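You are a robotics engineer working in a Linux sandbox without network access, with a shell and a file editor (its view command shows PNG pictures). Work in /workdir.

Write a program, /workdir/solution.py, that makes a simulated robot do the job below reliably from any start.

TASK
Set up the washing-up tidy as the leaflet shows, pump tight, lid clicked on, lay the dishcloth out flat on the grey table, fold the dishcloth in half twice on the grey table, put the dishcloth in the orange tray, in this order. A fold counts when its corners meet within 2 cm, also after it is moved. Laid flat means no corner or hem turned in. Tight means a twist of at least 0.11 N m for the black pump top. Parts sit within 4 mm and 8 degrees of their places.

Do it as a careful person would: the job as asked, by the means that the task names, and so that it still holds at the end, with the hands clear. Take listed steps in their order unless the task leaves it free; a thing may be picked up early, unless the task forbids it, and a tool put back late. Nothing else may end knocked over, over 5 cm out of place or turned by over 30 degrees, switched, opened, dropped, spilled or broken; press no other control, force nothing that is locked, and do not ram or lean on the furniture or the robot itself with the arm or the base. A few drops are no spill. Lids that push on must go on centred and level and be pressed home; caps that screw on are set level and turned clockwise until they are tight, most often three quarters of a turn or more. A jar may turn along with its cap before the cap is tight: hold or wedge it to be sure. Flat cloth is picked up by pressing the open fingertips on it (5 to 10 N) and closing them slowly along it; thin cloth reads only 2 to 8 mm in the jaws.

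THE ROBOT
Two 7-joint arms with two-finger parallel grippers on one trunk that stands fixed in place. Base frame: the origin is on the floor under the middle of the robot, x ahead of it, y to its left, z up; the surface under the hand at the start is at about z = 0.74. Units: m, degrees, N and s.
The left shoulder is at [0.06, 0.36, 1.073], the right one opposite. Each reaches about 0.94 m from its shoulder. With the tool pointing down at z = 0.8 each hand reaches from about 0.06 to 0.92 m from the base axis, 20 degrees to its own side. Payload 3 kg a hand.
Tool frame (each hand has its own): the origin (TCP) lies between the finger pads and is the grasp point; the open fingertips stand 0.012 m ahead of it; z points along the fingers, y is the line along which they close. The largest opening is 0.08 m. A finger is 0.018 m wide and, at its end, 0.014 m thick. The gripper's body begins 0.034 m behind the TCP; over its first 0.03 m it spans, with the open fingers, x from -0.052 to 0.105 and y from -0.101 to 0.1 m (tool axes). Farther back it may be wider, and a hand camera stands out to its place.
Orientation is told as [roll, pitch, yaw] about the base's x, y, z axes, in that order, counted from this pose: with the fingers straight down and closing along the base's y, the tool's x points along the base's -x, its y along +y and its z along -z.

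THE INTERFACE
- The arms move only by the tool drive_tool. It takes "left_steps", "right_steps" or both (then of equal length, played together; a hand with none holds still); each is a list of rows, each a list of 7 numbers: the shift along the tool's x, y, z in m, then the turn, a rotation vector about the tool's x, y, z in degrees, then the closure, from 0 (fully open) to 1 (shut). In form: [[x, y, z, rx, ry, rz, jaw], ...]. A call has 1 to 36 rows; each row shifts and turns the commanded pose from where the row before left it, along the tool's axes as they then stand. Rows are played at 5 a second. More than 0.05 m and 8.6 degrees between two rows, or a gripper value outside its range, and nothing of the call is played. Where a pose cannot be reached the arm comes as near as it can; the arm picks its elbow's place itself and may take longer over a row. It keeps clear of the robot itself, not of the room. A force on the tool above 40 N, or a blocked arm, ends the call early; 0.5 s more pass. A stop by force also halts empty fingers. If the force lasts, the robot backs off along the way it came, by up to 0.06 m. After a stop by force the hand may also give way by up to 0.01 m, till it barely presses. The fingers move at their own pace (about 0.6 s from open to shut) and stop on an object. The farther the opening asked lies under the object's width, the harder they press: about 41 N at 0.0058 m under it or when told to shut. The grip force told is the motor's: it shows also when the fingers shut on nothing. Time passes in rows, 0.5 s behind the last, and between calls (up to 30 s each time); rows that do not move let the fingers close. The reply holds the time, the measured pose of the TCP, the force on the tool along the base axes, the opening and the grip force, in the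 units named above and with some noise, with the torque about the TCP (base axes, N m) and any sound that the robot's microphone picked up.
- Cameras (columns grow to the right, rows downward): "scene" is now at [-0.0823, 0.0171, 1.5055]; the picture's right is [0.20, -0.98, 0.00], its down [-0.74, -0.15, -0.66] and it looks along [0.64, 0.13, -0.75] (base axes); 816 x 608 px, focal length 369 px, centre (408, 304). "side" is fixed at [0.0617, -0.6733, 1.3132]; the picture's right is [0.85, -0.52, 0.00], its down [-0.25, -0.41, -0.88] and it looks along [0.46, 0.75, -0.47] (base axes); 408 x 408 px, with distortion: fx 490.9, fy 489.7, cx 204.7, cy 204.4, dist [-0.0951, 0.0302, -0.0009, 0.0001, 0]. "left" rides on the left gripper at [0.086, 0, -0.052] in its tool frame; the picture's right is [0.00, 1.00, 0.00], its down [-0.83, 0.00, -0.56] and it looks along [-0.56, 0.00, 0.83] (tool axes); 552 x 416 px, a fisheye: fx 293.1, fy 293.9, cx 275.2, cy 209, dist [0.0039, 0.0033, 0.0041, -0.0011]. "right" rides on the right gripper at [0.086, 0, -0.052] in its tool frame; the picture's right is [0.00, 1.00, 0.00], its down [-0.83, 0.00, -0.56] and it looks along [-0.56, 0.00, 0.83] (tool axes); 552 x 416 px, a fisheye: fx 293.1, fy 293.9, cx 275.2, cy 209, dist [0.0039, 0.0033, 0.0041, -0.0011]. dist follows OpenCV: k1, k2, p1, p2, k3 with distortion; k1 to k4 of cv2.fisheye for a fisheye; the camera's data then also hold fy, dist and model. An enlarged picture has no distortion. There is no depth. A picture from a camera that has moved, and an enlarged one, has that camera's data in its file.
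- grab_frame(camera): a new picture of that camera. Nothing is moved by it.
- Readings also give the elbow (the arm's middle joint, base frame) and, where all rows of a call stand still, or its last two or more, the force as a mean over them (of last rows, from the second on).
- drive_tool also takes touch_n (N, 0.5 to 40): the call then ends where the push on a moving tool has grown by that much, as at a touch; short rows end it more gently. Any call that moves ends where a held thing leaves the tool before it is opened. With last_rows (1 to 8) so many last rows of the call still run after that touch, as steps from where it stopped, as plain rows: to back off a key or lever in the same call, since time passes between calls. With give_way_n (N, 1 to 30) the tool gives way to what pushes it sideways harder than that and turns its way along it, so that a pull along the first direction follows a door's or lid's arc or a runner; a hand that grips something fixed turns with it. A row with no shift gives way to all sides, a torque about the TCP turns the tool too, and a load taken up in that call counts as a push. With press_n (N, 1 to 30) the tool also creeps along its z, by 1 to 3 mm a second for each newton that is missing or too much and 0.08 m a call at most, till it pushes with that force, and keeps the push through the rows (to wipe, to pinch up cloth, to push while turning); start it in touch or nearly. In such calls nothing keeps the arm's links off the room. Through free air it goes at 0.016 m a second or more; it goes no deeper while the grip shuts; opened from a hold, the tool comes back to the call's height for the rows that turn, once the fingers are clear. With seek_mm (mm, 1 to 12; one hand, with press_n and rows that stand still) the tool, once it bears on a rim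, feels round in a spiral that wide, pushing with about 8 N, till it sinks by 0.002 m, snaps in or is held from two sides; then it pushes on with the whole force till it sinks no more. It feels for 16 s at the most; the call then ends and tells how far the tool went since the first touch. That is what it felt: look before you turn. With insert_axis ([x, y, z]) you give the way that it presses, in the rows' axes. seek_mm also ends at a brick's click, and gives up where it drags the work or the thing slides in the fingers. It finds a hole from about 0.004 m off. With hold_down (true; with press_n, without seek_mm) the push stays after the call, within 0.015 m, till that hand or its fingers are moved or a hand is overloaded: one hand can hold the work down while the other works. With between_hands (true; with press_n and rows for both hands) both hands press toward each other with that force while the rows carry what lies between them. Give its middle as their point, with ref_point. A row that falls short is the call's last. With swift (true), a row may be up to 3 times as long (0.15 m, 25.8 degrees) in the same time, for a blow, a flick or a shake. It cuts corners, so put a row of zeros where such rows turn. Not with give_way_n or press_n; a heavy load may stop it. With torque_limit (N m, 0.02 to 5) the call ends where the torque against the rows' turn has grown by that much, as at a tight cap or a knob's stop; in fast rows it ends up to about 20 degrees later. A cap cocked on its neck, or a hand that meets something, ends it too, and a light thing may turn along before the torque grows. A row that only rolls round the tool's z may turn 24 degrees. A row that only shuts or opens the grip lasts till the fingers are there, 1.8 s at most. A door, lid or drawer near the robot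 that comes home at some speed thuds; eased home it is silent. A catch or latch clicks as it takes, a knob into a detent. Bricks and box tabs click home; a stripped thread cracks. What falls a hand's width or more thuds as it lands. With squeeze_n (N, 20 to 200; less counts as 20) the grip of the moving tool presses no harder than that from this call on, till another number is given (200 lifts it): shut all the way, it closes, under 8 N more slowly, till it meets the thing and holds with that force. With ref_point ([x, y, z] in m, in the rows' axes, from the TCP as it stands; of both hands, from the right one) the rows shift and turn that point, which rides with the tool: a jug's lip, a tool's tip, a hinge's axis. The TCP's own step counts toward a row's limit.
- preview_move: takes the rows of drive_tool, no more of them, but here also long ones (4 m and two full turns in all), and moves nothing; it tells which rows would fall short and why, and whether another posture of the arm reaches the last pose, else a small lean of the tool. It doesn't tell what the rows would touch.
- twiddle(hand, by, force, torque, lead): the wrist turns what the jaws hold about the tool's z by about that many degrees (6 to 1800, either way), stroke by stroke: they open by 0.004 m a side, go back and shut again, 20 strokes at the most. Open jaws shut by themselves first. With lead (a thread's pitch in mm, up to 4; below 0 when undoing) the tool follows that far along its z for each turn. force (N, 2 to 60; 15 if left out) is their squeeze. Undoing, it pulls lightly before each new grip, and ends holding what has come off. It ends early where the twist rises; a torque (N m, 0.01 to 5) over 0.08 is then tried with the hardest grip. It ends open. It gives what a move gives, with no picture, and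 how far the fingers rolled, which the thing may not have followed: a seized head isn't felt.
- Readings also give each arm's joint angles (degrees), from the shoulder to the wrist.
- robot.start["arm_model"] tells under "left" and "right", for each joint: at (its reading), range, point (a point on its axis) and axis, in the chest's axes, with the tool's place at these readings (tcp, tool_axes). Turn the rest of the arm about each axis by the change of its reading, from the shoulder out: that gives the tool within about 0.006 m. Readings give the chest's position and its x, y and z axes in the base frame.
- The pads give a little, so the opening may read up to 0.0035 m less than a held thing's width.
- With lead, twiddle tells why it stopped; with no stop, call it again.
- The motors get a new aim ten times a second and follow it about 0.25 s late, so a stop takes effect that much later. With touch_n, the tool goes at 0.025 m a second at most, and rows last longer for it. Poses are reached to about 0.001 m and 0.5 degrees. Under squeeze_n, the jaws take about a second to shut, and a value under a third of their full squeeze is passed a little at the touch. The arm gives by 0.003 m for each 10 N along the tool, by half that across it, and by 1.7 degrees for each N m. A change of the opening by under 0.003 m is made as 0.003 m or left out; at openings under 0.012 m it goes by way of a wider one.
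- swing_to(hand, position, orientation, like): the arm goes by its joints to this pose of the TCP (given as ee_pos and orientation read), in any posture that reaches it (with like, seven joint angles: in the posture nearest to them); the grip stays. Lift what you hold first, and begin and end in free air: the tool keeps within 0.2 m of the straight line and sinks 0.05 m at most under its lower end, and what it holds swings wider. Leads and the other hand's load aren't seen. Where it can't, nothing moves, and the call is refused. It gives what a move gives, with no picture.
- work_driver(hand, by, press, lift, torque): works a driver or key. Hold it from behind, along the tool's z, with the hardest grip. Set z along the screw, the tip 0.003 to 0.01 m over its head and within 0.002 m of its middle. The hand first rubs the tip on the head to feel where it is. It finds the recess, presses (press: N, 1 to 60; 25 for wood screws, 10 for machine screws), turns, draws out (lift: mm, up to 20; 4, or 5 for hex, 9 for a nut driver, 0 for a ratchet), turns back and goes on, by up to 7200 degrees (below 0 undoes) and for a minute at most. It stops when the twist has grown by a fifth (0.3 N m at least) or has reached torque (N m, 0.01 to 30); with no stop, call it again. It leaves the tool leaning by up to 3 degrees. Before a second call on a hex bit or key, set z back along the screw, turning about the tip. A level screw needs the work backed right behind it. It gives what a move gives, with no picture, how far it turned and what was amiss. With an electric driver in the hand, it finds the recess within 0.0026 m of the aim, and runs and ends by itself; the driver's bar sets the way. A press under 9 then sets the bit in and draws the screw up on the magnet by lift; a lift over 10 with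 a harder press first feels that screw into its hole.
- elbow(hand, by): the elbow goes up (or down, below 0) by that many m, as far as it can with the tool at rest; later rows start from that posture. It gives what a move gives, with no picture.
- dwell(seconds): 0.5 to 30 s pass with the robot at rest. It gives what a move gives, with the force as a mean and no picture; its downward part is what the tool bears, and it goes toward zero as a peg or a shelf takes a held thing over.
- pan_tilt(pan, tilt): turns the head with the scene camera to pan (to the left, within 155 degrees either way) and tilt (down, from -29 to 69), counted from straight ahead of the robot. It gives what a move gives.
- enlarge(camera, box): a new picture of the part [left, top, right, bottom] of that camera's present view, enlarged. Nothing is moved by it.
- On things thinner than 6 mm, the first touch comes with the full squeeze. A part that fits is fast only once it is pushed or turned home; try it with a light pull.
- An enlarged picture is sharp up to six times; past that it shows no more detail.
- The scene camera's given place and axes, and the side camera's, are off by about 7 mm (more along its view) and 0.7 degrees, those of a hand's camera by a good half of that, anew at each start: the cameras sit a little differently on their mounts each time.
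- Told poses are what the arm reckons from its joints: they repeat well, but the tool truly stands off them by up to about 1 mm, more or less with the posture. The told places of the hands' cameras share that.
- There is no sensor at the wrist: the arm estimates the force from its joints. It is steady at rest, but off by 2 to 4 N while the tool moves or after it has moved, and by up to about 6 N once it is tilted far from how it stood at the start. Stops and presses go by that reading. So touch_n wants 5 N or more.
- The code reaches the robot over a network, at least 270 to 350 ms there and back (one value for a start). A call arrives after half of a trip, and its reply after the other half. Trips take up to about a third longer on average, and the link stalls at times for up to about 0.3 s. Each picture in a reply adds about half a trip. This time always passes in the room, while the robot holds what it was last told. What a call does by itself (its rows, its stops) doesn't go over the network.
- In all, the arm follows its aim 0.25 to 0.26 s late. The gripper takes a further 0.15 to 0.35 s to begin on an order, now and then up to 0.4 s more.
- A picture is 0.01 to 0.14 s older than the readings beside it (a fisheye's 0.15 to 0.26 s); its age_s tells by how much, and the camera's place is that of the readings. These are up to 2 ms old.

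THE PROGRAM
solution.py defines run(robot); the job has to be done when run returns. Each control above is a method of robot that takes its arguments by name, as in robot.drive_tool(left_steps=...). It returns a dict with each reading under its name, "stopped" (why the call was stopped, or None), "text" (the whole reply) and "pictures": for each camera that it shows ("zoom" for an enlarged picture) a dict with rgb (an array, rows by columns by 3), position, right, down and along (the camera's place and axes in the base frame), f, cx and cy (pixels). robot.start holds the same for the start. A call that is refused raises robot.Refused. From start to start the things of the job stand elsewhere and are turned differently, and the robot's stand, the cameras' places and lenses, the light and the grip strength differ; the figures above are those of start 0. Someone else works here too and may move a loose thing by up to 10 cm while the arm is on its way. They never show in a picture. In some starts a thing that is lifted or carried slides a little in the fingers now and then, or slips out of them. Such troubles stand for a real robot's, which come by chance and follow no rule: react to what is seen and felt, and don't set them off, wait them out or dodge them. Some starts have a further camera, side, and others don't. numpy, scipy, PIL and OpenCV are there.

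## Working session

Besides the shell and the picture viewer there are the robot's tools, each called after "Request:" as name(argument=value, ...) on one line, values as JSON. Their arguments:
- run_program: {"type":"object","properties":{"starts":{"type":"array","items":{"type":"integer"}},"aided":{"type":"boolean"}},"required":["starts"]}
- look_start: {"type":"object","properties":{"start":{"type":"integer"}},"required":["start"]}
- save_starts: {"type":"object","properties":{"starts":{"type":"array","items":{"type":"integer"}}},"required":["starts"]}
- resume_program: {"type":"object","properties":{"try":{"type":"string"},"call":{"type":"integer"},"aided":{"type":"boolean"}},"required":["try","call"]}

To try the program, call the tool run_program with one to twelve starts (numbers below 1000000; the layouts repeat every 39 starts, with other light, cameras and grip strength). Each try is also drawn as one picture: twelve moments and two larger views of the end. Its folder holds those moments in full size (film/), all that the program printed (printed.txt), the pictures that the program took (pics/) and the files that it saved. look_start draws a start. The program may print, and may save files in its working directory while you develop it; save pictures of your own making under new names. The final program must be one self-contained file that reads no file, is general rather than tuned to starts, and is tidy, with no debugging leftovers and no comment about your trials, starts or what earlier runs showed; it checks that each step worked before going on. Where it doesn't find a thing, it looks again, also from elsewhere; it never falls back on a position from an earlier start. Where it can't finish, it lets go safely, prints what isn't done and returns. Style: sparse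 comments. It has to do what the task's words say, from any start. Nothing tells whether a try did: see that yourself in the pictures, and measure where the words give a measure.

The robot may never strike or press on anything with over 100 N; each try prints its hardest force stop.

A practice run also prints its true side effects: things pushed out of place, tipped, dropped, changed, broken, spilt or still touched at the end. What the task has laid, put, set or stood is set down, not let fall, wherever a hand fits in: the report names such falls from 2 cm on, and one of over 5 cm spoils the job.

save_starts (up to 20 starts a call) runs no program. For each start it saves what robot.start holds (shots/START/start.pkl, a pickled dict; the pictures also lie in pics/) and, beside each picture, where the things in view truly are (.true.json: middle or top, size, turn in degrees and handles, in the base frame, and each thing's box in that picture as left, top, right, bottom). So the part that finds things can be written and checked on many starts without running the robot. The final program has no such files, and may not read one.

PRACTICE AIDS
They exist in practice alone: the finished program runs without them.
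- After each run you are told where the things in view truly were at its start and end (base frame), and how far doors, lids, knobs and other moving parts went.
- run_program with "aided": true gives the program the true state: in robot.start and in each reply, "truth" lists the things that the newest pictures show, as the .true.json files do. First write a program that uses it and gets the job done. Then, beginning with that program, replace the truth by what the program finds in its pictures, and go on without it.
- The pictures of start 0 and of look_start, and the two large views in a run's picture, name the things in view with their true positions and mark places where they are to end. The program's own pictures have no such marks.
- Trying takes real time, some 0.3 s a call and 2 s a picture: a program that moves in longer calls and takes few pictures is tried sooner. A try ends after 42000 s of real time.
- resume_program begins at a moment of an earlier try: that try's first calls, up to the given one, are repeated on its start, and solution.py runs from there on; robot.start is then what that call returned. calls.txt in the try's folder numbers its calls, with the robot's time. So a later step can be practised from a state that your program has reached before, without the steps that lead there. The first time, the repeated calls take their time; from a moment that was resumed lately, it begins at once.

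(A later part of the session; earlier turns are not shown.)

```bash
cd /workdir; cat src/d_parts.py
```

```text
# ---------------------------------------------------------------- seeing the parts

def hoop(radius, z, x=0.0, count=24):
    return radius * heading(np.arange(count) * 360 / count) + (x, 0, z)


def frame(length, width, z, count=40):
    square = hoop(1, 0, count=count)
    return square / np.abs(square).max(-1, keepdims=True) * (length / 2, width / 2, 0) + z * UP


def edge(bright, dark, weight=1.0):
    return [('contrast', bright, weight / 2), ('contrast', dark, -weight / 2)]


def rim(radius, z):
    return edge(hoop(radius, z, count=36), np.vstack([hoop(radius - 0.003, z), hoop(radius + 0.003, z)]), 1.5)


SIDES = (90, -90)


def flank(radius, low, high, angles=(145, 180, 215)):
    """Points on the upper side of a lying cylinder."""
    return np.array([radius * heading(a) + z * UP for a in angles for z in np.linspace(low, high, 7)])


def tin_section(grown):
    return np.vstack([flank(0.022 + grown, 0.005, 0.07, SIDES), lattice([0], np.linspace(-0.017, 0.017, 4), [-grown, 0.075 + grown])])


# How each thing looks: (map, points in the thing's frame, weight).
LOOKS = {
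    'base': [('wood', frame(0.206, 0.07, 0.022), 0.5), ('wood', frame(0.236, 0.1, 0.01), -0.3),
             *edge(*(np.vstack([hoop(r + side, 0.022, x) for x, r in WELLS.values()]) for side in (0.0013, -0.0013)))],
    'bottle': [('red', hoop(0.019, 0.076), 0.5), ('dark', hoop(0.006, 0.0993), 0.3), *edge(hoop(0.0117, 0.0993), hoop(0.009, 0.0993))],
    'dish': [('cream', hoop(0.0265, 0.028), 0.3), ('wood', hoop(0.032, 0.028), -0.1), *rim(0.0265, 0.028)],
    'tin': [('cream', hoop(0.012, 0.075), -0.3), ('dark', hoop(0.012, 0.075), 0.2), *rim(0.0205, 0.075)],
    'upturned tin': [('wood', hoop(0.012, 0.075), -0.5), ('dark', hoop(0.012, 0.075), -0.3), ('sharp', hoop(0.022, 0.075), 0.5),
                     ('sharp', hoop(0.014, 0.075), -0.4), *edge(hoop(0.0205, 0.075), hoop(0.0235, 0.075))],
    'lid': [('wood', hoop(0.02, 0.017), 0.7), ('wood', hoop(0.028, 0.012), -0.5), ('dark', hoop(0.008, 0.017), -0.5),
            *edge(hoop(0.0212, 0.017), hoop(0.0238, 0.017))],
    'brush': [('wood', np.vstack([hoop(0.019, 0.03), hoop(0.012, 0.058)]), 0.5), ('wood', hoop(0.031, 0.02), -0.3), ('red', hoop(0.012, 0.058), -0.5),
              *edge(hoop(0.0148, 0.058), hoop(0.0172, 0.058), 0.4)],
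    'block': [('wood', frame(0.043, 0.043, 0.056), 0.7), ('wood', frame(0.064, 0.064, 0.04), -0.4), ('dark', hoop(0.0015, 0.056), 0.3),
              *edge(frame(0.0454, 0.0454, 0.056), frame(0.0506, 0.0506, 0.056))],
    'pump head': [('black', np.vstack([hoop(0.012, 0.054, count=8), hoop(0.012, 0.063, count=8), hoop(0.005, 0.086, count=6)]), 0.6),
                  ('black', lattice([0.016, 0.023, 0.03], [0], [0.086]), 0.15)],
    'tray': [('wood', frame(0.18, 0.23, 0.022), 1), ('wood', frame(0.21, 0.26, 0.012), -0.5),
             *edge(frame(0.187, 0.237, 0.022, 80), frame(0.193, 0.243, 0.022, 80), 0.5)],
    'lying bottle': [('red', np.vstack([flank(0.025, 0.004, 0.076), flank(0.012, 0.09, 0.096)[::3]]), 0.6),
                     ('red', flank(0.032, 0.004, 0.074, SIDES), -0.2), ('red', flank(0.02, 0.09, 0.1, SIDES), -0.15)],
    'lying brush': [('wood', np.vstack([flank(0.022, 0.003, 0.03, (130, 180, 230)), flank(0.014, 0.042, 0.06)]), 0.6),
                    ('red', flank(0.02, 0.003, 0.06), -0.4),
                    ('wood', np.vstack([flank(0.023, 0.04, 0.06, SIDES), flank(0.03, 0.003, 0.03, SIDES)]), -0.4)],
    'lying dish': [('china', flank(0.028, 0.003, 0.025, (130, 155, 180, 205, 230)), 0.6), ('china', flank(0.037, 0.003, 0.025, SIDES), -0.2),
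                   ('china', lattice([-0.024], np.linspace(-0.012, 0.012, 5), [-0.008, 0.036]), -0.3)],
    'lying tin': [('wood', flank(0.022, 0.005, 0.07), -0.5), ('dark', flank(0.022, 0.005, 0.07), -0.3),
                  *edge(tin_section(-0.003), tin_section(0.003), 0.8), ('sharp', tin_section(0), 0.4), ('sharp', tin_section(0.007), -0.3)]}
LOOKS['pump'] = LOOKS['pump head'] + [('contrast', lattice([0], [0], np.linspace(0.003, 0.035, 8)), 0.25)]
LOOKS.update({name + ' well': edge(hoop(r + 0.0013, 0.022, count=48), hoop(r - 0.0013, 0.022, count=48)) for name, (_, r) in WELLS.items()})
# Cylinders whose outlines show: (foot, axis, radius, length, weight), with a negative weight for a bright one.
SHAPES = {'pump head': [((0, 0, 0.0503), UP, 0.0166, 0.0157, 0.5), ((0, 0, 0.081), UP, 0.0094, 0.0085, 0.35),
                        ((0.008, 0, 0.0862), heading(0), 0.004, 0.0255, 0.45)]}
SHAPES['pump'] = SHAPES['pump head'] + [((0, 0, 0), UP, 0.003, 0.045, -0.4)]
# Turned parts as (height, radius), and the maps that tell their skylines: (map, distance outside the skyline, weight).
PROFILES = {'bottle': [(0, 0.025), (0.072, 0.025), (0.082, 0.021), (0.087, 0.0128), (0.0993, 0.0128)], 'tin': [(0, 0.022), (0.075, 0.022)],
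            'brush': [(0, 0.0235), (0.022, 0.0213), (0.0225, 0.0227), (0.032, 0.0227), (0.038, 0.011), (0.05, 0.016), (0.058, 0.016), (0.064, 0.009)],
            'dish': [(0, 0.028), (0.028, 0.028)]}
SKYLINES = {'brush': [('wood', -0.001, 0.5), ('wood', 0.002, -0.5), ('sharp', 0, 0.2)],
            'lying bottle': [('red', -0.002, 0.5), ('red', 0.002, -0.5), ('sharp', 0, 0.2)],
            'lying tin': [('contrast', -0.0015, 0.4), ('contrast', 0.002, -0.4), ('sharp', 0, 0.5), ('sharp', 0.004, -0.3)],
            'lying dish': [('contrast', -0.0015, 0.3), ('contrast', 0.002, -0.3), ('sharp', 0, 0.3)]}
SKYLINES['lying brush'] = SKYLINES['brush']
CUPS = ('dish', 'tin')
HUES = {'bottle': 'red', 'pump': 'black', 'dish': 'china', 'brush': 'beech', 'lid': 'beech'}
YAW_STEPS = {'base': np.arange(0, 360, 4.0), 'block': np.arange(0, 90, 10.0), 'tray': np.arange(0, 180, 5.0)}
LEAST_FIT = {'base': 0.6, 'bottle': 0.9, 'dish': 0.6, 'tin': 0.6, 'lid': 0.6, 'block': 0.6, 'brush': 0.78, 'pump': 0.95, 'tray': 0.7,
             'pump head': 0.66, 'lying bottle': 0.76, 'lying brush': 0.84, 'lying tin': 0.55, 'lying dish': 0.7, 'upturned tin': 0.42}


def outline(eye, foot, axis, radius, low, high):
    """Points round a cylinder as it shows from `eye`, for many poses at once."""
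    height = ((eye - foot) * axis).sum(-1, keepdims=True)
    near = eye - foot - height * axis
    graze = np.arccos(np.minimum(radius / norm(near), 1))[:, None]
    arc, line = np.linspace(-0.8, 0.8, int(2 + 500 * radius)), np.linspace(low, high, int(3 + 200 * (high - low)))[1:-1]
    ends = [np.where(facing, np.pi + (np.pi - graze) * arc, graze * arc) for facing in (height < low, height > high)]
    angles = np.hstack(ends + [side * graze * np.ones_like(line) for side in (1, -1)])[..., None]
    along = vec(np.full_like(arc, low), np.full_like(arc, high), line, line)[:, None]
    near, axis = unit(near)[:, None], axis[:, None]
    return foot[:, None] + along * axis + radius * (np.cos(angles) * near + np.sin(angles) * np.cross(axis, near))


def skyline(profile, eye, grown):
    """Where sight lines from `eye` graze a turned part that has grown by so much; all in the part's frame."""
    z, radius = np.transpose(profile) + [[0], [grown]]
    z[[0, -1]] += -grown, grown
    z = np.sort(z)
    points = np.vstack([hoop(np.interp(height, z, radius), height, count=60) for height in np.union1d(z, np.linspace(z[0], z[-1], 20))])
    rays = points[:, None] + np.linspace(-0.05, 0.05, 40)[:, None] * unit(points - eye)[:, None]
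    return points[(norm(rays[..., :2]) > np.interp(rays[..., 2], z, radius, 0, 0) - 0.0002).all(1)]


def ramp(value, low, high):
    return np.clip((value - low) / (high - low), 0, 1)


def shades(rgb):
    return np.log(cv2.GaussianBlur(rgb, (0, 0), 0.7) + 4)


def table_shade(view):
    """The shade of the pixels that have the commonest tint."""
    samples = view.sample(ground_grid(vec(0.58, 0.22, TABLE), 0.14, 0.007), shades(view.rgb)).reshape(-1, 3)
    tints = samples - samples[:, 1:2]
    alike = norm(tints[:, None] - tints) < 0.03
    return np.median(samples[alike[alike.sum(1).argmax()]], 0)


class Sight(View):
    """A picture turned into maps of what its pixels look like; `grey` is the table's shade."""

    def __init__(self, picture, holder, mount, grey):
        super().__init__(picture, holder, mount)
        shade = shades(self.rgb) - grey
        red, _, blue = np.moveaxis(cv2.GaussianBlur(shade - shade[..., 1:2], (0, 0), 1), -1, 0)
        light, pixels = shade.mean(-1), self.focal[0] / (self.pos[2] - TABLE - 0.02)
        smooth, warm = cv2.GaussianBlur(light, (0, 0), 0.0006 * pixels), red - blue
        around = np.minimum(cv2.morphologyEx(smooth, cv2.MORPH_CLOSE, np.ones((int(0.075 * pixels),) * 2, np.uint8)), 0)
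        maps = {'light': light, 'wood': ramp(warm, 0.17, 0.32), 'red': ramp(red, 0.255, 0.335), 'dark': ramp(-light, 0.4, 0.8),
                'cream': ramp(warm, 0.04, 0.12), 'black': ramp(around - light, 0.3, 0.7) * ramp(np.hypot(red, blue), 0.25, 0.12),
                'paler than the base': ramp(warm, 0.62, 0.55),
                'sharp': np.tanh(np.hypot(*np.gradient(smooth)) * 0.001 * pixels / 0.06),
                'contrast': np.tanh((smooth - cv2.GaussianBlur(light, (0, 0), 0.003 * pixels)) / 0.1)}
        maps.update(beech=maps['wood'] * maps['paler than the base'], china=maps['cream'] * (1 - maps['wood']) * ramp(light, -0.3, 0))
        self.maps = {kind: image.astype(np.float32) for kind, image in maps.items()}

    def overlook(self, start, end):
        """Keeps a line that belongs to the room from passing for a part's outline."""
        pixels = self.project(np.linspace(start, end, 30)).round().astype(np.int32)
        for kind in ('sharp', 'contrast'):
            cv2.polylines(self.maps[kind], [pixels], False, 0, int(0.008 * self.focal[0] / (self.pos[2] - TABLE)))

    def match(self, name, pos, axes):
        """How well the thing would fit at each of these poses."""
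        eye = (self.pos - pos[0]) @ axes[0]
        looks = LOOKS[name] + [(kind, skyline(PROFILES[name.split()[-1]], eye, grown), weight) for kind, grown, weight in SKYLINES.get(name, ())]
        looks = [(kind, points @ np.swapaxes(axes, -1, -2) + pos[:, None], weight) for kind, points, weight in looks]
        for foot, axis, radius, length, weight in SHAPES.get(name, ()):
            looks += edge(*(outline(self.pos, pos + axes @ foot, axes @ axis, radius + d, -d, length + d) for d in (0.0012, -0.0012)), weight)
        return sum(weight * self.sample(points, self.maps[kind]).mean(-1) for kind, points, weight in looks)


def scan(name, sights, centre, half, turns, taken=(), lift=0.0, slack=0.006):
    """Free poses on a grid that fit better than those round them, the best first; each picture may be off by `slack`."""
    step = 0.002
    grid, planes, totals = ground_grid(centre, half, step), {}, []
    barred = -9.0 * (clearance(taken, balls(grid.reshape(-1, 3) + 0.005 * UP)[:, None]) < 0.008).reshape(grid.shape[:2])
    size = 2 * int(max(norm(points).max() for _, points, _ in LOOKS[name]) / step) + 5
    for axes in turns:
        kernels = {}
        for kind, points, weight in LOOKS[name]:
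            for x, y, z in points @ axes.T:
                kernel = kernels.setdefault((kind, round((z + lift) / 0.004) * 0.004), np.zeros((size, size), np.float32))
                kernel[size // 2 - round(x / step), size // 2 - round(y / step)] += weight / len(points)
        total = barred
        for n, sight in enumerate(sights):
            fit = 0
            for (kind, z), kernel in kernels.items():
                if (n, kind, z) not in planes:
                    planes[n, kind, z] = sight.sample(ground_grid(centre + z * UP, half + size // 2 * step, step), sight.maps[kind])
                fit = fit + cv2.matchTemplate(planes[n, kind, z], kernel, cv2.TM_CCORR)
            total = total + cv2.dilate(fit, disc(round(slack / step))) + 0.05 * fit
        totals.append(total.astype(np.float32))
    best, turn = np.max(totals, 0), np.argmax(totals, 0)
    peaks = sorted(zip(*np.nonzero(best == ndimage.maximum_filter(best, 21))), key=lambda peak: -best[peak])
    return [Pose(grid[peak] + lift * UP, turns[turn[peak]]) for peak in peaks[:6]]


def settle(name, sights, pose, reach, turn=0.0):
    """The pose nearby that fits best, and how well it fits."""
    random, pivot = np.random.default_rng(0), middle_of(name, upright(np.zeros(3))) if name == 'pump' or lies(pose) else np.zeros(3)
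    name = guise(name, pose)
    spread, count = vec(reach, reach, turn), 500 if turn else 250
    tries = spread * random.uniform(-1, 1, (6 * count, 3))
    for _ in range(9):
        axes = spin(tries[:, 2:] * UP) @ pose.axes
        pos = on(pose, pivot) + tries * (1, 1, 0) - axes @ pivot
        fit = np.mean([sight.match(name, pos, axes) for sight in sights], 0)
        best, spread = tries[np.argsort(-fit)[:10]], spread * 0.6
        tries = np.vstack([best, np.repeat(best, count // 10, 0) + spread * random.normal(0, 0.25, (count, 3))])
    return Pose(pos[fit.argmax()], axes[fit.argmax()]), fit.max()


def lies(pose):
    return pose.axes[2, 2] < 0.7


def guise(name, pose):
    """The entry of LOOKS that suits the pose."""
    if name == 'pump':
        return name if lies(pose) else 'pump head'
    return 'lying ' + name if lies(pose) else name


def middle_of(name, pose):
    return on(pose, (COLLAR if name == 'pump' else ROUND[name][-1][-1] / 2) * UP)


def toppled(name, middle, yaw):
    """A round part on its side, with its top toward `yaw`."""
    return Pose(at_height(middle, TABLE + ROUND[name][0][0]) - ROUND[name][-1][-1] / 2 * heading(yaw), spin(yaw * UP) @ spin([0, 90, 0]))


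def lying(collar, yaw, side, tipped):
    """A pump with its head toward `yaw` and its spout to one side; it rests on its collar or has tipped onto its head."""
    tilt, roll, height = (107.3, 78, 0.0188) if tipped else (90, 66, 0.017)
    axes = spin(yaw * UP) @ spin([0, tilt, 0]) @ spin(side * roll * UP)
    return Pose(at_height(collar, TABLE + height) - COLLAR * axes[:, 2], axes)


def light_steps(sight, start, across, along):
    """Places on a line over the table top, and how the light rises there on most lines beside it."""
    places = start + np.arange(0, 0.3, 0.0005)[:, None] * across
    light = np.median(sight.sample(places[:, None] + np.linspace(0, 1, 60)[:, None] * along, sight.maps['light']), 1)
    return places, ndimage.gaussian_filter1d(light, 2, order=1)


class Eyes:
    """Finds things with the left hand's camera."""

    def __init__(self, body, room):
        self.body, self.room, self.hand = body, room, body.left
        self.mount, self.grey, self.fits, self.surveyed = np.zeros(6), None, {}, None

    def look(self, wide=False):
        reply = self.body.call('grab_frame', camera='left') if wide else self.body.call('enlarge', camera='left', box=[110, 0, 440, 295])
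        picture = reply['pictures']['left' if wide else 'zoom']
        if self.grey is None:
            self.grey = table_shade(View(picture))
        return Sight(picture, self.hand.axes, self.mount, self.grey)

    def visit(self, target, distance, leans=(0, 10, 20), yaws=np.arange(-180, 180, 15.0)):
        solids = self.room.solids()
        self.hand.other.park(solids)
        self.hand.swing(self.hand.stations(viewpoints(target, distance, leans, yaws), solids, self.hand.gap, 0.0), solids)
        return self.look()

    def explore(self):
        """Finds the table and all that is on it, and how the camera sits on its mount."""
        room = self.room
        first = self.visit(vec(0.48, 0.3, TABLE), 0.5, yaws=(0, -15, 15))
        self.find_edges(first)
        self.survey(calibrate=True)
        first.correct(self.mount)
        self.find_edges(first)
        self.find_tray()
        self.find_cloth(vec(room.front + 0.26, room.wall - 0.5, TABLE))

    def find_edges(self, sight):
        places, rise = light_steps(sight, vec(0.2, 0.05, TABLE), heading(0), vec(0, 0.45, 0))
        steps = np.flatnonzero((rise > 0.035) & (rise == ndimage.maximum_filter1d(rise, 21)))
        if not len(steps):
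            raise Trouble('the front edge of the table is not in view')
        self.room.front = places[steps[-1], 0]
        places, rise = light_steps(sight, vec(self.room.front + 0.02, 0.45, TABLE), heading(90), vec(0.25, 0, 0))
        self.room.wall = places[rise.argmin(), 1] + 0.01
        log('edges %.4f %.4f' % (self.room.front, self.room.wall))  #DEV

    def find_tray(self):
        room = self.room
        places = [vec(room.front + x, room.wall - y, TABLE) for x, y in ((0.24, 0.72), (0.42, 0.76), (0.2, 0.6))]
        places.insert(0, room.things['tray'].pos if 'tray' in room.things else places[0])
        for centre, yaw in zip(places, (-45, 0, -30, -60)):
            sight = self.visit(centre, 0.5, (0, 10, 20, 30, 40, 50), yaw + np.array([0, 15, -15, 30, -30]))
            pose, fit = settle('tray', [sight], scan('tray', [sight], centre, 0.2, spin(YAW_STEPS['tray'][:, None] * UP), slack=0.002)[0], 0.006, 4)
            told('tray', pose, fit)  #DEV
            if fit > LEAST_FIT['tray']:
                room.things['tray'] = pose
                return pose
        raise Trouble('the tray is not in view')

    def find_cloth(self, centre):
        room = self.room
        places = [centre] + [vec(room.front + x, room.wall - y, TABLE) for y in (0.55, 0.75, 0.3) for x in (0.3, 0.05)]
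        for _ in range(8):
            centre = places.pop(0) if places else centre
            try:
                outline = Outline(self.visit(centre, 0.47, (0, 10, 20, 30)), centre)
            except Trouble:
                continue
            room.cloth = outline.spheres()
            told_cloth(outline)  #DEV
            if outline.whole:
                return outline
            places.insert(0, outline.centre)
        raise Trouble('cannot find the dishcloth')

    def survey(self, calibrate=False):
        """Finds the base and the parts that are not yet in it, from three sides."""
        room, self.fits = self.room, {}
        lost = [name for name in ('base', 'bottle', 'dish', 'tin', 'lid', 'block', 'brush', 'pump') if name not in room.fitted]
        for inset, yaws in ((0.25, (0, 80, -150)), (0.4, (-45, 45, -110)), (0.18, (-20, 110, -90))):
            centre, sights = vec(room.front + 0.23, room.wall - inset, TABLE), []
            for distance, leans, yaw in zip((0.5, 0.46, 0.46), ((0, 10, 20), (15, 5, 25), (10, 0, 20)), yaws):
                try:
                    sights.append(self.visit(centre, distance, leans, yaw + np.array([0, 15, -15, 30, -30])))
                except Trouble:
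                    continue
            if len(sights) < 1 + calibrate:
                continue
            if calibrate:
                self.find_parts(sights, lost, centre)
                self.calibrate(sights)
            for sight in sights * bool(room.lifted):
                sight.overlook(vec(room.front, room.wall - 0.7, TABLE), vec(room.front, room.wall, TABLE))
            lost, calibrate, self.surveyed = self.find_parts(sights, lost, centre), False, (sights, centre)
            if not lost:
                break
            if room.lifted:
                room.lifted.update(lost)
        if lost:
            raise Trouble('cannot find the ' + ', '.join(lost))
        for name in CUPS:
            if lies(room.things[name]):
                self.find_mouth(name, sights)

    def find_mouth(self, name, sights):
        """Looks closer at a lying cup, and tells its dark mouth from its bottom."""
        cup, depth = self.room.things[name], ROUND[name][0][-1]
        with suppress(Trouble):
            sights = sights + [self.visit(middle_of(name, cup), 0.35)]
        cup = settle(name, sights, cup, 0.01, 40)[0]
        told(name, cup, 9)  #DEV
        middle, yaws = middle_of(name, cup), bearing(cup.axes[:, 2]) + np.array([0, 180])
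        facing = lambda sight, yaw: unit(sight.pos - middle - depth / 2 * heading(yaw)) @ heading(yaw)
        with suppress(Trouble):
            sights = sights + [self.visit(middle, 0.3, (45, 35, 25, 15), lattice(yaws, (0, 20, -20, 40, -40)).sum(1))]
        sight, yaw = max(((sight, yaw) for sight in sights for yaw in yaws), key=lambda view: facing(*view))
        light = lambda radius: sight.sample(on(toppled(name, middle, yaw), hoop(radius, depth))[None], sight.maps['light']).mean()
        log('   mouth light %.2f rim %.2f at %.0f facing %.2f' % (light(0.006), light(0.0265) - light(0.019), yaw, facing(sight, yaw)))  #DEV
        closed = light(0.006) > -0.8 if name == 'tin' else light(0.0265) - light(0.019) < 0.18
        self.room.things[name] = toppled(name, middle, yaw + 180 * closed)

    def find_parts(self, sights, names, centre):
        """Searches round `centre`; gives the names of the things that do not show."""
        room, lost = self.room, []
        taken = [half_space(vec(room.front, 0, 0), AHEAD), half_space(vec(0, room.wall, 0), -LEFT)]
        taken += [solid for name, pose in room.things.items() if name not in names + room.fitted for solid in solids_of(name, pose)]
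        for name in names:
            found = [settle(name, sights, guess, 0.008 + 0.004 * lies(guess), {'base': 4, 'block': 10, 'pump': 20}.get(name, 15 * lies(guess)))
                     for guess in self.guesses(name, sights, centre, taken)]
            hidden = [bool(room.fitted) if name == 'base' else name not in ('pump', 'dish') and pose.pos[2] > TABLE + 0.003 and not lies(pose)
                      for pose, _ in found]
            fits = [fit / LEAST_FIT[guise(name, pose)] / (0.65 if partly else 1) for (pose, fit), partly in zip(found, hidden)]
            if name in room.lifted or name == 'base': log('   guesses', [(guise(name, p), round(f, 2)) for p, f in found][:9])  #DEV
            pose, fit = found[np.argmax(fits)][0], max(fits)
            told(name, pose, fit)  #DEV
            if fit < 1 and name in PARTS and room.lifted:
                pose, fit = max((pose, fit), self.hunch(name, sights, centre), key=lambda find: find[1])
            if fit > min(self.fits.get(name, -9), 1):
                room.place(name, pose)
                self.fits[name] = fit
            if fit > 0.8:
                taken += solids_of(name, pose)
            if fit <= 1:
                lost.append(name)
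        return lost

    def guesses(self, name, sights, centre, taken):
        """Rough poses of a thing: where it stands or lies free, and in or on its seat."""
        room = self.room
        taken = taken + ([] if name == 'base' else [half_space((room.leaflet_foot() + 0.02) * AHEAD, -AHEAD)])
        if name == 'pump':
            turns = [lying(centre, yaw, side, False).axes for yaw in range(0, 360, 15) for side in (1, -1)]
            rough = scan(name, sights, centre, 0.31, turns, taken, 0.017, 0.004)[0]
            poses = [lying(on(rough, COLLAR * UP), bearing(rough.axes[:, 2]), side, tipped) for side in (1, -1) for tipped in (False, True)]
            poses += [upright(room.things['block'].pos + 0.006 * UP, yaw) for yaw in range(0, 360, 40)]
        elif name == 'base' and room.fitted:
            known = room.things[name]
            poses = [known] + scan(name, sights, known.pos, 0.12, spin(np.arange(-40, 41, 4)[:, None] * UP) @ known.axes, taken)[:1]
        else:
            poses = scan(name, sights, centre, 0.29, spin(YAW_STEPS.get(name, np.zeros(1))[:, None] * UP), taken)[:2]
        if name in room.lifted and name in PARTS:
            poses += [upright(room.seat(name) + high * UP, yaw) for high in (0, PARTS[name].rim)
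                      for yaw in range(0, 360, 40 if name == 'pump' else 360)]
        if name in room.lifted and 'lying ' + name in LOOKS:
            turns = [toppled(name, centre, yaw).axes for yaw in range(0, 180 if name in CUPS else 360, 15)]
            rough = scan('lying ' + name, sights, centre, 0.31, turns, taken + [cluster(room.cloth)], ROUND[name][0][0], 0.004)
            ways = [(pose, 0) for pose in rough] if name in CUPS else [(rough[0], 0), (rough[0], 180)]
            poses += [toppled(name, middle_of(name, pose), bearing(pose.axes[:, 2]) + turn) for pose, turn in ways]
        return poses

    def hunch(self, name, sights, centre):
        """A rough pose of a part in an odd pose, mostly from its colour or from what it hides of the base; its fit stays under 1."""
        room, grid = self.room, ground_grid(centre, 0.33, 0.004)
        if name == 'tin':
            pose, fit = settle('upturned tin', sights, scan('upturned tin', sights, centre, 0.29, [np.eye(3)], room.solids(name)[1:])[0], 0.008)
            log('   UPTURNED', pose.pos, round(float(fit), 2))  #DEV
            if fit > LEAST_FIT['upturned tin']:
                return pose, 0.99
        space = lambda solids: clearance(solids, balls(grid.reshape(-1, 3) + 0.012 * UP)[:, None]).reshape(grid.shape[:2])
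        shows = lambda kind, z: np.min([sight.sample(grid + z * UP, sight.maps[kind]) for sight in sights], 0)
        free = (space(room.solids(name, 'base', 'cloth')[1:]) > 0.01) & (grid[..., 0] > room.front) & (grid[..., 0] < room.leaflet_foot() + 0.02)
        layers = [(space(solids_of('base', room.things['base'])) < -0.004) * shows('paler than the base', 0.026)]
        layers += [shows(HUES[name], z) for z in (0.015, 0.025, 0.035, 0.045) if name in HUES]
        layer = max((cv2.GaussianBlur(free * layer, (0, 0), 3) for layer in layers), key=np.max)
        patches = ndimage.label(layer > 0.6 * layer.max() - 1e-6)[0]
        points = grid[patches == patches.flat[layer.argmax()]]
        axes = spin(bearing(np.linalg.svd(points - points.mean(0), full_matrices=False)[2][0]) * UP) @ spin([0, 90, 0])
        log('   HUNCH', name, points.mean(0), 'along %.0f score %.2f' % (bearing(axes[:, 2]), layer.max()))  #DEV
        return Pose(points.mean(0) + 0.025 * UP - middle_of(name, Pose(np.zeros(3), axes)), axes), min(2 * layer.max(), 0.9 + 0.09 * layer.max())

    def reconsider(self, name):
        """Goes by the hunch, if that is strong and tells something new."""
        known, (pose, fit) = self.room.things[name], self.hunch(name, *self.surveyed)
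        elsewhere = norm((middle_of(name, pose) - middle_of(name, known))[:2]) > 0.025
        if fit > 0.9 and (elsewhere or name in WELLS and not lies(known) and known.pos[2] > TABLE + 0.003):
            self.room.things[name] = pose

    def calibrate(self, sights):
        """The mount for which all pictures agree on where the rims are."""
        things = self.room.things
        rims = {**{name + ' well': (upright(on(things['base'], (x, 0, 0))), 0.022) for name, (x, _) in WELLS.items()},
                **{name: (things[name], ROUND[name][-1][-1]) for name in ('bottle', 'dish', 'tin', 'lid')}}
        heights = np.array([TABLE + top for _, top in rims.values()])
        found = [[settle(name, [sight], pose, 0.012) for name, (pose, _) in rims.items()] for sight in sights]
        pixels = [sight.project(np.array([at_height(pose.pos, z) for (pose, _), z in zip(row, heights)])) for sight, row in zip(sights, found)]
        trust = np.array([[fit > LEAST_FIT.get(name, 0.4) for name, (_, fit) in zip(rims, row)] for row in found])[..., None] + 1e-6

        def misfit(mount):
            for sight in sights:
                sight.correct(mount)
            places = np.array([sight.on_plane(p, heights)[:, :2] for sight, p in zip(sights, pixels)])
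            spacing = (norm(places[:, 0] - places[:, 2]) - WELLS['tin'][0] + WELLS['bottle'][0]) * trust[:, 0, 0] * trust[:, 2, 0]
            return vec((trust * (places - (trust * places).sum(0) / trust.sum(0))).ravel() / 0.0004, spacing / 0.0002, mount / usual)

        usual = np.repeat([0.004, 0.4], 3)
        self.mount = least_squares(misfit, np.zeros(6), x_scale=usual, loss='soft_l1').x
        log('mount', self.mount * np.repeat([1000, 1], 3), 'rms %.2f' % np.sqrt(np.mean(misfit(self.mount) ** 2)), 'trusted', trust.sum().round())  #DEV
        for sight in sights:
            sight.correct(self.mount)

    def confirm(self, name, pose, reach=0.012, turn=0.0, share=1.0, sights=None):
        """The thing's pose, if it is about where it is expected."""
        found, fit = settle(name, sights or [self.look(wide=True)], pose, reach, turn)
        told(name, found, fit, pose)  #DEV
        if fit < share * LEAST_FIT[guise(name, pose)] or norm(found.pos - pose.pos) > 2 * reach:
            raise Trouble(f'the {name} is not where it was')
        return found
```

```bash
cd /workdir; cat src/f_tidy.py
```

```text
# ---------------------------------------------------------------- setting up the tidy

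YAWS = np.arange(-180, 180, 10.0)
RISE = 0.12
ATTEMPTS = 18
# The widths by which a lying part can be held, and where along it.
WAISTS = {'bottle': {0.05: (0.012, 0.04, 0.066), 0.026: (0.092,)}, 'pump': {0.034: (COLLAR,)}, 'brush': {0.032: (0.05,), 0.047: (0.022,)},
          'tin': {0.044: (0.01, 0.038, 0.065)}, 'dish': {0.056: (0.014,)}}
PROBES = np.array(sorted((0.0013 * (i * heading(0) + j * heading(60)) for i, j in lattice(range(-4, 5), range(-4, 5))),
                         key=lambda p: norm(p * (1, 1.3, 0))))[1:31]


def holder_of(name):
    return STACKED[name][0] if name in STACKED else 'base'


def tool_on(pose, grip):
    return Pose(on(pose, grip.pos), pose.axes @ grip.axes)


def glares(name, pose):
    """The shine on a lying tin hides its outline from close by."""
    return name == 'tin' and lies(pose)


def opening(name, pose, width):
    return width + (0.034 if glares(name, pose) else 0.02)


def grip_yaws(name, pose):
    if lies(pose):
        level = bearing(np.cross(UP, pose.axes[:, 2]) @ pose.axes) + 90
        return level, level + 180
    return YAWS[np.abs(wrap(YAWS, 180)) <= 40] if name == 'pump' else YAWS


class Tidy:
    """The left hand sets up the tidy. A grip is the tool's pose in the frame of the part."""

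    def __init__(self, body, room, eyes):
        self.body, self.room, self.eyes, self.hand = body, room, eyes, body.left
        self.origin, self.failures, self.misses, self.random = None, 0, [], np.random.default_rng(0)

    def work(self):
        for name in PARTS:
            self.insist(self.fit, name)
            if name == 'pump':
                self.insist(self.screw_down)
        self.insist(self.click_lid)

    def insist(self, step, *arguments):
        for self.failures in range(ATTEMPTS):
            try:
                return step(*arguments)
            except Trouble as trouble:
                log('TROUBLE', trouble)  #DEV
                self.withdraw()
                if self.failures == ATTEMPTS - 1:
                    raise trouble
                self.take_stock()

    def take_stock(self):
        """Surveys the table. A part that shows in none of its usual poses is moved, so that it falls into one."""
        for _ in range(4):
            with suppress(Trouble):
                return self.eyes.survey()
            self.rescue(min(PARTS, key=lambda name: self.eyes.fits.get(name, 9)))
        self.eyes.survey()

    def rescue(self, name):
        """Takes a part by its middle and lays it down in the open; one that seems to stand may be upside down, and is turned onto its side."""
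        hand, room, pose = self.hand, self.room, self.room.things[name]
        grips = lattice(YAWS, (0, 20, -20), (0.018, 0.028, 0.04)) if lies(pose) else lattice(YAWS, [-30], ROUND[name][-1][-1] - vec(0, 0.008, 0.016))
        options = [(at_height(middle_of(name, pose), TABLE + z), tool_axes(yaw, pitch), abs(pitch) / 15 + 60 * z + self.random.uniform(0, 2)
                    + 15 * (heading(yaw + 90) @ pose.axes[:, 2]) ** 2, None) for yaw, pitch, z in grips]
        stations = [s for s in hand.stations(options, room.solids(name, 'cloth'), 0.074, RISE, near=solids_of(name, pose)) if s.cost < 13]
        room.lifted.add(name)
        try:
            if not stations:
                return self.coax(name)
            hand.set_gap(0.074)
            station = hand.swing(stations, room.solids())
            log('RESCUE', name, station.pos, round(station.cost, 1))  #DEV
            self.lower(station.pos + 0.003 * UP, 0.06, 0.002)
            hand.set_gap(0)
            hand.move(station.above)
            log('   gap', hand.gap)  #DEV
            if hand.gap < 0.002:
                return self.coax(name)
            self.origin, hand.load = station, balls(np.zeros(3), 0.045)
            self.set_down(name, self.landings(name, station.axes if lies(pose) else tool_axes(0, 45)))
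        except Trouble:
            log('   rescue failed', sys.exc_info()[1])  #DEV
            self.withdraw()

    def landings(self, name, axes):
        solids, spots = self.room.solids(name), self.free_spots() + 0.02 * UP
        spaces = clearance(solids[1:], balls(spots, 0.04)[:, None])
        options = [(spot, spin(yaw * UP) @ axes, self.risk(spot, space), None) for spot, space in zip(spots, spaces) for yaw in YAWS[::3]]
        return self.hand.stations(options, solids, OPEN, RISE, keep=150)

    def coax(self, name):
        """Drags a part toward the open under the shut fingertips; across its axis it rolls, half as far as they go."""
        hand, room, pose = self.hand, self.room, self.room.things[name]
        solids, body, across = room.solids(name), spheres_of(name, pose), np.cross(UP, pose.axes[:, 2])
        crest, shifts = at_height(middle_of(name, pose), body[:, 2].max()), 0.06 * heading(np.arange(0, 360, 15))
        spaces = clearance(solids[1:], carried(body, np.linspace(0, 1, 5)[:, None, None] * shifts, np.eye(3)))
        costs = (400 * np.maximum(np.minimum(spaces[0], 0.003) - spaces.min(0), 0) + 60 * np.maximum(room.front + 0.12 - (crest + shifts)[:, 0], 0)
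                 - 60 * clearance(solids[1:], balls(crest + shifts + 0.04 * UP)[:, None])
                 + self.random.uniform(0, 1 + self.failures / 6, len(shifts)))
        rolls = (shifts @ across)[:, None] * across
        strokes = (shifts + rolls) * (0.018 / np.maximum(norm(rolls), 0.018))[:, None]
        options = []
        for yaw, pitch, behind in lattice(YAWS[::2], (0, 15, -15, 30, -30, 45, -45, 60), (0.25, 0.05)):
            axes = tool_axes(yaw, pitch)
            pos = crest - axes @ (-0.009 * np.sign(pitch), 0, 0.012) - behind * (strokes @ across)[:, None] * across
            free = clearance(solids, carried(np.vstack([PALM, finger_spheres(0)]), pos + strokes, axes)) > 0.004
            options += [(p, axes, cost + abs(pitch) / 15 - 5 * behind, stroke) for p, cost, stroke in zip(pos[free], costs[free], strokes[free])]
        hand.set_gap(0)
        station = hand.swing(hand.stations(options, solids, 0, RISE, 0.002, keep=150), room.solids())
        log('COAX', name, crest, station.tag, round(station.cost, 1), 'pitch %.0f' % np.degrees(np.arcsin(station.axes[2, 0])))  #DEV
        if self.lower(station.pos - 0.012 * UP, 0.06, 0.002) > -0.004:
            hand.move(hand.pos - 0.002 * UP)
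            hand.move(hand.aim.pos + station.tag, step=0.004, touch_n=14)
        hand.move(at_height(hand.pos, station.above[2]))

    def withdraw(self):
        """Sets down what is held where it came from, lets go and lifts the hand."""
        hand = self.hand
        if self.origin:
            hand.set_gap(0)
        if self.origin and hand.gap > 0.003:
            hand.move(at_height(hand.pos, max(hand.pos[2], TABLE + 0.17)))
            with suppress(Trouble):
                hand.swing([self.origin], self.room.solids())
            self.lower(at_height(hand.aim.pos, self.origin.pos[2]), 0.01)
        self.let_go()
        hand.move(at_height(hand.pos, max(hand.pos[2], TABLE + 0.2)), step=0.02)

    def reach(self, pos):
        if self.hand.move(pos, touch_n=8)['stopped'] or norm(self.hand.pos - pos) > 0.006:
            raise Trouble('something is in the way')

    def lower(self, pos, slowly, step=0.005):
        """Goes down till the held part bears; gives how far above `pos` that is."""
        if not self.hand.move(pos + slowly * UP, touch_n=8)['stopped']:
            self.hand.move(pos - 0.006 * UP, touch_n=6, step=step)
        log('   short by %.4f' % (self.hand.pos[2] - pos[2]))  #DEV
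        return self.hand.pos[2] - pos[2]

    def feel_in(self, pos, rim):
        """Tries places round `pos`, lifting in between so as to drag nothing, till the part goes into its seat."""
        hand = self.hand
        level = hand.pos[2]
        for offset in PROBES @ spin(bearing(hand.axes[:, 1]) * UP - 90 * UP).T:
            stops = [at_height(hand.aim.pos, level + 0.0025)]
            stops += [at_height(pos + offset, level + z) for z in (0.0025, 0.0025, 0, -0.0025, -0.005, -0.007)]
            self.body.play({hand: [(stop, hand.aim.axes, hand.jaw) for stop in stops]}, touch_n=6)
            if hand.pos[2] < level - min(0.4 * rim, 0.004) or 'snap' in self.body.heard:
                return self.lower(pos + offset, min(hand.pos[2] - pos[2], 0.004))
        return level - pos[2]

    def let_go(self):
        """Opens a little; at the height of the pump, wide enough to clear its spout."""
        hand = self.hand
        hand.move(hand.pos + 0.0005 * UP)
        hand.set_gap(OPEN if hand.pos[2] > TABLE + 0.1 else min(hand.gap + 0.011, OPEN))
        self.origin, hand.load = None, np.zeros((0, 4))

    def picks(self, name, grips, width):
        pose = self.room.things[name]
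        options = [(*tool_on(pose, grip), self.random.uniform(0, self.failures), grip) for grip in grips]
        return self.hand.stations(options, self.room.solids(name), opening(name, pose, width), RISE, 0.0015, near=solids_of(name, pose))

    def puts(self, name, grip):
        room, holder, seat = self.room, holder_of(name), self.room.seat(name)
        options = [(*tool_on(upright(seat, yaw), grip), 0, grip) for yaw in YAWS]
        gap, rise = (OPEN, 0.09) if name == 'pump' else (PARTS[name].width + 0.008, TABLE + 0.12 - seat[2])
        return self.hand.stations(options, room.solids(name, holder), gap, rise, 0.0015, near=solids_of(holder, room.things[holder]))

    def free_spots(self):
        return lattice(self.room.front + np.arange(0.09, 0.33, 0.035), self.room.wall - np.arange(0.13, 0.5, 0.04), [TABLE])

    def risk(self, spot, space):
        """A part is best put down well away from other things and from the table's edge."""
        return crowding(space / 4) + 20 * max(self.room.front + 0.2 - spot[0], 0)

    def stands(self, name, grip):
        solids, spots = self.room.solids(name), self.free_spots()
        spaces = clearance(solids[1:], balls(spots + 0.02 * UP, ROUND[name][0][0])[:, None])
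        options = [(*tool_on(upright(spot, yaw), grip), self.risk(spot, space), grip)
                   for spot, space in zip(spots, spaces) if space > 0.015 for yaw in YAWS[::3]]
        return self.hand.stations(options, solids, PARTS[name].width + 0.012, RISE, keep=150)

    def plan(self, name):
        """How awkward the best grip is that also serves to put the part down, and its stations."""
        pose, part, best = self.room.things[name], PARTS[name], (99, None)
        for rank, lean in enumerate((45, 55, 35, 65, 75) if lies(pose) else (0, 10, 20, 30, 40, 50, 60)):
            for pitch, height in lattice(list({lean, -lean}), part.grips):
                extra = rank + 30 * (height - part.grips[0])
                if extra + 0.5 > best[0]:
                    continue
                if name in ('dish', 'lid', 'pump') and not lies(pose):
                    height += 0.009 * np.sin(np.radians(lean)) + 0.004 * (name == 'pump')
                picks = self.picks(name, [Pose(height * UP, tool_axes(yaw, pitch)) for yaw in grip_yaws(name, pose)], part.width)
                puts = picks and (self.stands if lies(pose) and name != 'pump' else self.puts)(name, picks[0].tag)
                if puts and extra + picks[0].cost + puts[0].cost < best[0]:
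                    best = extra + picks[0].cost + puts[0].cost, picks
                    log('PLAN', name, round(best[0], 1), pitch, round(height, 4), 'room %.4f %.4f' % (picks[0].room, puts[0].room))  #DEV
        return best

    def pick(self, name, stations, width):
        hand, room, pose = self.hand, self.room, self.room.things[name]
        if not stations:
            self.rescue(name)
            raise Trouble(f'the {name} cannot be reached')
        hand.set_gap(opening(name, pose, width))
        station = hand.swing(stations, room.solids())
        self.reach(station.pos + 0.07 * UP)
        if not glares(name, pose):
            pose = self.eyes.confirm(name, pose, turn=10 * (name == 'pump' or lies(pose)), share=0.75 if lies(pose) else 1)
        grip = station.tag
        pos, axes = tool_on(pose, grip)
        hand.move(pos + 0.06 * UP, axes)
        self.reach(pos)
        hand.set_gap(0)
        log('   gap', hand.gap)  #DEV
        if abs(hand.gap + 0.0013 - width) > 0.0035:
            raise Trouble(f'the grip on the {name} has missed')
        self.origin, self.misses = station._replace(pos=pos, axes=axes, above=pos + RISE * UP), []
        hand.load = spheres_of(name, Pose(-grip.pos @ grip.axes, grip.axes.T))
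        del room.things[name]
        room.lifted.add(name)
        if hand.move(pos + RISE * UP, step=0.02)['stopped'] or hand.gap < width - 0.008:
            raise Trouble(f'the {name} has slipped')
        return grip

    def carry(self, name, stations, level=None):
        width = self.hand.gap
        station = self.hand.swing(stations, self.room.solids(), level)
        if self.hand.gap < 0.75 * width:
            raise Trouble(f'the {name} has slipped')
        return station

    def set_down(self, name, stations):
        station = self.carry(name, stations)
        log('PLAN set down', station.pos, round(station.cost, 1))  #DEV
        self.lower(station.pos, 0.012)
        self.let_go()
        self.hand.move(at_height(self.hand.pos, station.above[2]))

    def make_ready(self, name):
        """Brings a part that has fallen, or that the hand keeps missing, into a pose from which it can be fitted."""
        room = self.room
        self.misses.append(room.things[name].pos)
        tries = (norm(self.misses - self.misses[-1]) < 0.02).sum()
        if tries > 2 and tries % 2:
            self.eyes.reconsider(name)
        pose = room.things[name]
        if tries > 2 and (lies(pose) or pose.pos[2] < TABLE + 0.003):
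            self.rescue(name)
            self.take_stock()
        elif lies(pose) and self.plan(name)[0] > 3 + 6 * tries:
            self.lay_free(name)
            self.take_stock()
        if lies(room.things[name]) and name != 'pump':
            self.set_down(name, self.stands(name, self.pick(name, self.plan(name)[1], PARTS[name].width)))
            self.take_stock()
            if lies(room.things[name]):
                raise Trouble(f'the {name} does not stand')

    def check_seated(self, name, sights=None):
        self.eyes.confirm(name, self.room.things[name], 0.004, 15 * (name == 'pump'), 0.6, sights)
        self.room.fitted.append(name)
        self.misses = []

    def fit(self, name):
        hand, room, part = self.hand, self.room, PARTS[name]
        self.make_ready(name)
        if norm(room.things[name].pos - room.seat(name)) < 0.004:
            return self.check_seated(name, [self.eyes.visit(room.seat(name), 0.3)])
        grip = self.pick(name, self.plan(name)[1], part.width)
        station = self.carry(name, self.puts(name, grip), None if name == 'pump' else 12)
        seat = self.find_seat(name)
        pos, self.body.heard = seat + grip.pos, ''
        hand.move(at_height(pos, hand.aim.pos[2]))
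        short = self.lower(pos, part.rim + 0.006)
        if 0.55 * part.rim < short < part.rim + 0.008:
            short = self.feel_in(pos, part.rim)
        # A pump that stays cocked on the neck comes level under the grips that screw it down.
        if not -0.0045 < short < (part.rim + 0.005 if name == 'pump' else 0.55 * part.rim) and 'snap' not in self.body.heard:
            raise Trouble(f'the {name} does not go into its place')
        if name in ('pump', 'lid'):
            hand.press(*((8, 5) if name == 'pump' else (21, 10)))
        self.let_go()
        room.things[name] = upright(at_height(hand.pos, seat[2]), bearing((hand.axes @ grip.axes.T)[:, 0]))
        hand.move(at_height(hand.pos, station.above[2]))
        self.check_seated(name)

    def find_seat(self, name):
        """Looks past the held part; where that hides too much, the holder stays where it was last seen."""
        room, holder, sights = self.room, holder_of(name), [self.eyes.look(wide=True)]
        with suppress(Trouble):
            known = room.things[holder]
            seen = self.eyes.confirm(holder, known, turn=5 * (holder == 'base'), sights=sights)
            if name != 'pump' or norm(seen.pos - known.pos) > 0.005:
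                room.place(holder, seen)
        if holder != 'base':
            return room.seat(name)
        well, fit = settle(name + ' well', sights, upright(at_height(room.seat(name), TABLE)), 0.002)
        told(name + ' well', well, fit, upright(at_height(room.seat(name), TABLE)))  #DEV
        return well.pos + WELL_FLOOR * UP if fit > 0.35 else room.seat(name)

    def lay_free(self, name):
        """A lying part that cannot be taken as needed is taken in any other way and laid down in the open."""
        hand, room, part, pose = self.hand, self.room, PARTS[name], self.room.things[name]
        tops = heading(bearing(UP @ pose.axes) + np.arange(-30, 31, 15))
        holds = {width: [Pose(z * UP + 0.004 * top, tool_axes(bearing(top) + flip, pitch)) for z in heights for top in tops for flip in (0, 180)
                         for pitch in range(-120, 121, 15)] for width, heights in WAISTS[name].items()}
        if name == 'pump':
            sides = [(side, axis) for side in tops for axis in (UP, -UP)]
            holds[0.04] = [Pose(0.07 * UP + 0.0165 * side + shift * np.cross(side, UP), np.c_[np.cross(side, axis), axis, -side])
                           for side, axis in sides for shift in (0, 0.005, -0.005)]
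            holds[0.006] = [Pose(z * UP + 0.003 * side, spin(pitch * np.cross(side, UP)) @ np.c_[axis, np.cross(axis, side), -side])
                            for side, axis in sides for z in (0.03, 0.015) for pitch in (0, 17, -17, 35)]
        choices = [(self.picks(name, [g for g in grips if (pose.axes @ g.axes)[2, 2] < -0.75], width), width) for width, grips in holds.items()]
        stations, width = min(choices, key=lambda c: c[0][0].cost + 2 * (c[1] < 0.01) if c[0] else 99)
        grip = self.pick(name, stations, width)
        solids = room.solids()[1:]
        places = [lying(spot, yaw, np.sign(pose.axes[2, 1]), False) if name == 'pump' else toppled(name, spot, yaw)
                  for spot in self.free_spots() for yaw in YAWS[::3]]
        again = [(*tool_on(place, Pose(part.grips[0] * UP, tool_axes(yaw, pitch))), 0, place) for place in places
                 if clearance(solids, spheres_of(name, place)) > 0.015 for yaw in grip_yaws(name, place) for pitch in (45, -45)]
        again = hand.stations(again, room.solids(), part.width + 0.02, RISE, 0.0015, keep=150)
        options = [(*tool_on(s.tag, grip), s.cost + self.risk(s.pos, clearance(solids, spheres_of(name, s.tag))), grip) for s in again]
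        log('PLAN relay', width)  #DEV
        self.set_down(name, hand.stations(options, solids, width + 0.015, RISE))

    def plan_strokes(self):
        """Stations at the pump from which the hand can turn it clockwise by a quarter turn."""
        hand, room = self.hand, self.room
        pos = room.things['pump'].pos + 0.065 * UP
        solids, best = room.solids('pump', 'bottle'), (99, None)
        turns = spin(np.r_[0:-91:-10][:, None] * UP)[:, None]
        for rank, pitch in enumerate((0, 15, -15, 30, -30)):
            stations = best[0] > rank + 1 and hand.stations([(pos, tool_axes(yaw, pitch), 0, None) for yaw in YAWS], solids, OPEN, 0.07)
            if not stations:
                continue
            axes = turns @ np.array([s.axes for s in stations])
            q, fine = hand.chain.follow(np.array([s.q for s in stations]), np.broadcast_to(pos, axes.shape[:-1]), axes)
            space = np.minimum(clearance(solids, carried(np.vstack([PALM, finger_spheres(OPEN)]), pos, axes)),
                               clearance(solids, hand.chain.spheres(q)) / 2).min(0)
            cost = (np.array([s.cost for s in stations]) + rank + crowding(space) + 99 * ((space < 0.002) | ~fine.all(0))
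                    + np.maximum(15 - hand.chain.leeway(q).min(0), 0) / 5 + np.maximum(45 - q[..., 3].min(0), 0) / 10)
            if cost.min() < best[0]:
                best = cost.min(), [stations[i] for i in np.argsort(cost) if cost[i] < 99]
                log('PLAN strokes', round(best[0], 1), pitch, round(bearing(-best[1][0].axes[:, 0])))  #DEV
        if not best[1]:
            raise Trouble('there is no room to turn the pump')
        return best[1]

    def stroke(self, station, most, force=0, parts=1):
        """Grips the collar clear of the spout and turns it clockwise by up to `most`; gives the angle and the mean twist."""
        hand, pump = self.hand, self.room.things['pump']
        grip, notch = at_height(pump.pos, station.pos[2]), 2.5
        knuckles = balls(lattice([-0.009, 0, 0.009], [-0.029, 0.029], [-0.012, -0.018, -0.024]), 0.004)
        fingers = np.vstack([finger_spheres(gap) for gap in (0.034, 0.046, 0.058)] + [knuckles, PALM])
        free = clearance(solids_of('pump', pump)[-1:], carried(fingers, grip, spin(np.arange(0, 360, notch)[:, None] * UP) @ station.axes)) > 0.001
        late = lambda turned: next((n for n in range(36) if free[turned - n]), 99)
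        most = max(round(most / notch), 1)
        if late(0) > 36:
            raise Trouble('the spout is in the way')
        turn = notch * max(range(1, min(36 - late(0), most) + 1), key=lambda n: 1.01 * n - late(n) * (n < most))
        way = hand.path(grip + 0.012 * UP, spin(-notch * late(0) * UP) @ station.axes, turn=8.4)
        self.body.play({hand: way + hand.path(grip, start=way[-1])})
        hand.set_gap(0)
        if not 0.03 < hand.gap < 0.0345:
            raise Trouble('the grip on the pump has missed')
        rest, twists = hand.force[2], []
        for _ in range(3 if force > 15 else force > 0):
            if hand.force[2] - rest < force - 2:
                hand.move(hand.aim.pos - GIVE * (force - hand.force[2] + rest) * UP, count=2)
        for _ in range(parts):
            if hand.move(axes=spin(-turn / parts * UP) @ hand.aim.axes, turn=8.4)['stopped']:
                raise Trouble('the pump jams')
            twists.append(hand.torque[2])
        log('   stroke late %.0f turn %.0f force %.0f twist %.2f z %.4f' % (notch * late(0), turn, hand.force[2], np.mean(twists), hand.pos[2]))  #DEV
        self.room.things['pump'] = Pose(pump.pos, spin(-turn * UP) @ pump.axes)
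        self.body.play({hand: [(grip, hand.aim.axes, 1), (grip, hand.aim.axes, 0)]})
        return turn, np.mean(twists)

    def find_pump(self, station, screwed=0.0):
        """Looks at the pump on the bottle; gives how far its spout is anticlockwise of where the leaflet shows it."""
        room, sights = self.room, []
        self.hand.move(station.above)
        for turn in (-80, 0):
            self.hand.move(station.above, spin(turn * UP) @ station.axes, turn=8.4)
            sights.append(self.eyes.look(wide=True))
        known = room.things['pump']
        seen = self.eyes.confirm('pump', Pose(known.pos - screwed * UP, known.axes), 0.005, 60, sights=sights)
        pump = Pose(known.pos if norm(seen.pos[:2] - known.pos[:2]) < 0.004 else seen.pos + screwed * UP, seen.axes)
        room.things['base'] = self.eyes.confirm('base', room.things['base'], turn=8, share=0.5, sights=sights)
        room.things.update(pump=pump, bottle=upright(at_height(pump.pos, TABLE + WELL_FLOOR)))
        return wrap(bearing(pump.axes[:, 0]) - bearing(room.things['base'].axes[:, 0]) + 90)

    def screw_down(self):
        """Pressed into its well, the bottle holds against the twist; unpressed, it turns along till the spout points right."""
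        self.hand.set_gap(OPEN)
        station = self.hand.swing(self.plan_strokes(), self.room.solids())
        self.find_pump(station)
        turned = 0
        while turned < 700:
            turned += self.stroke(station, 90, 10 if turned < 500 else 22)[0]
        for force in (30, 31, 32):
            twist = self.stroke(station, 45, force, 6)[1] - self.stroke(station, 45, 0, 6)[1]
            log('   twist %.2f' % twist)  #DEV
            if twist > 0.12:
                break
        for _ in range(4):
            rest = self.find_pump(station, 0.004)
            log('   spout off %.0f' % rest)  #DEV
            if abs(rest) < 5:
                break
            rest = rest % 360 - 14 * (rest % 360 > 40)
            while rest > 1.5:
                rest -= self.stroke(station, rest)[0]

    def click_lid(self):
        hand, room = self.hand, self.room
        for force in (30, 35):
            if 'snap' in self.body.heard:
                return
            hand.set_gap(0.012)
            options = [(room.things['lid'].pos + 0.029 * UP, tool_axes(yaw, pitch), abs(pitch) / 10, None)
                       for yaw in YAWS for pitch in (0, 15, -15, 30, -30)]
            station = hand.swing(hand.stations(options, room.solids('lid', 'tin'), 0.012, 0.07), room.solids())
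            lid = self.eyes.confirm('lid', room.things['lid'], share=0.6)
            self.lower(lid.pos + 0.029 * UP, 0.01)
            hand.press(force, 12)
            hand.move(station.above)
```

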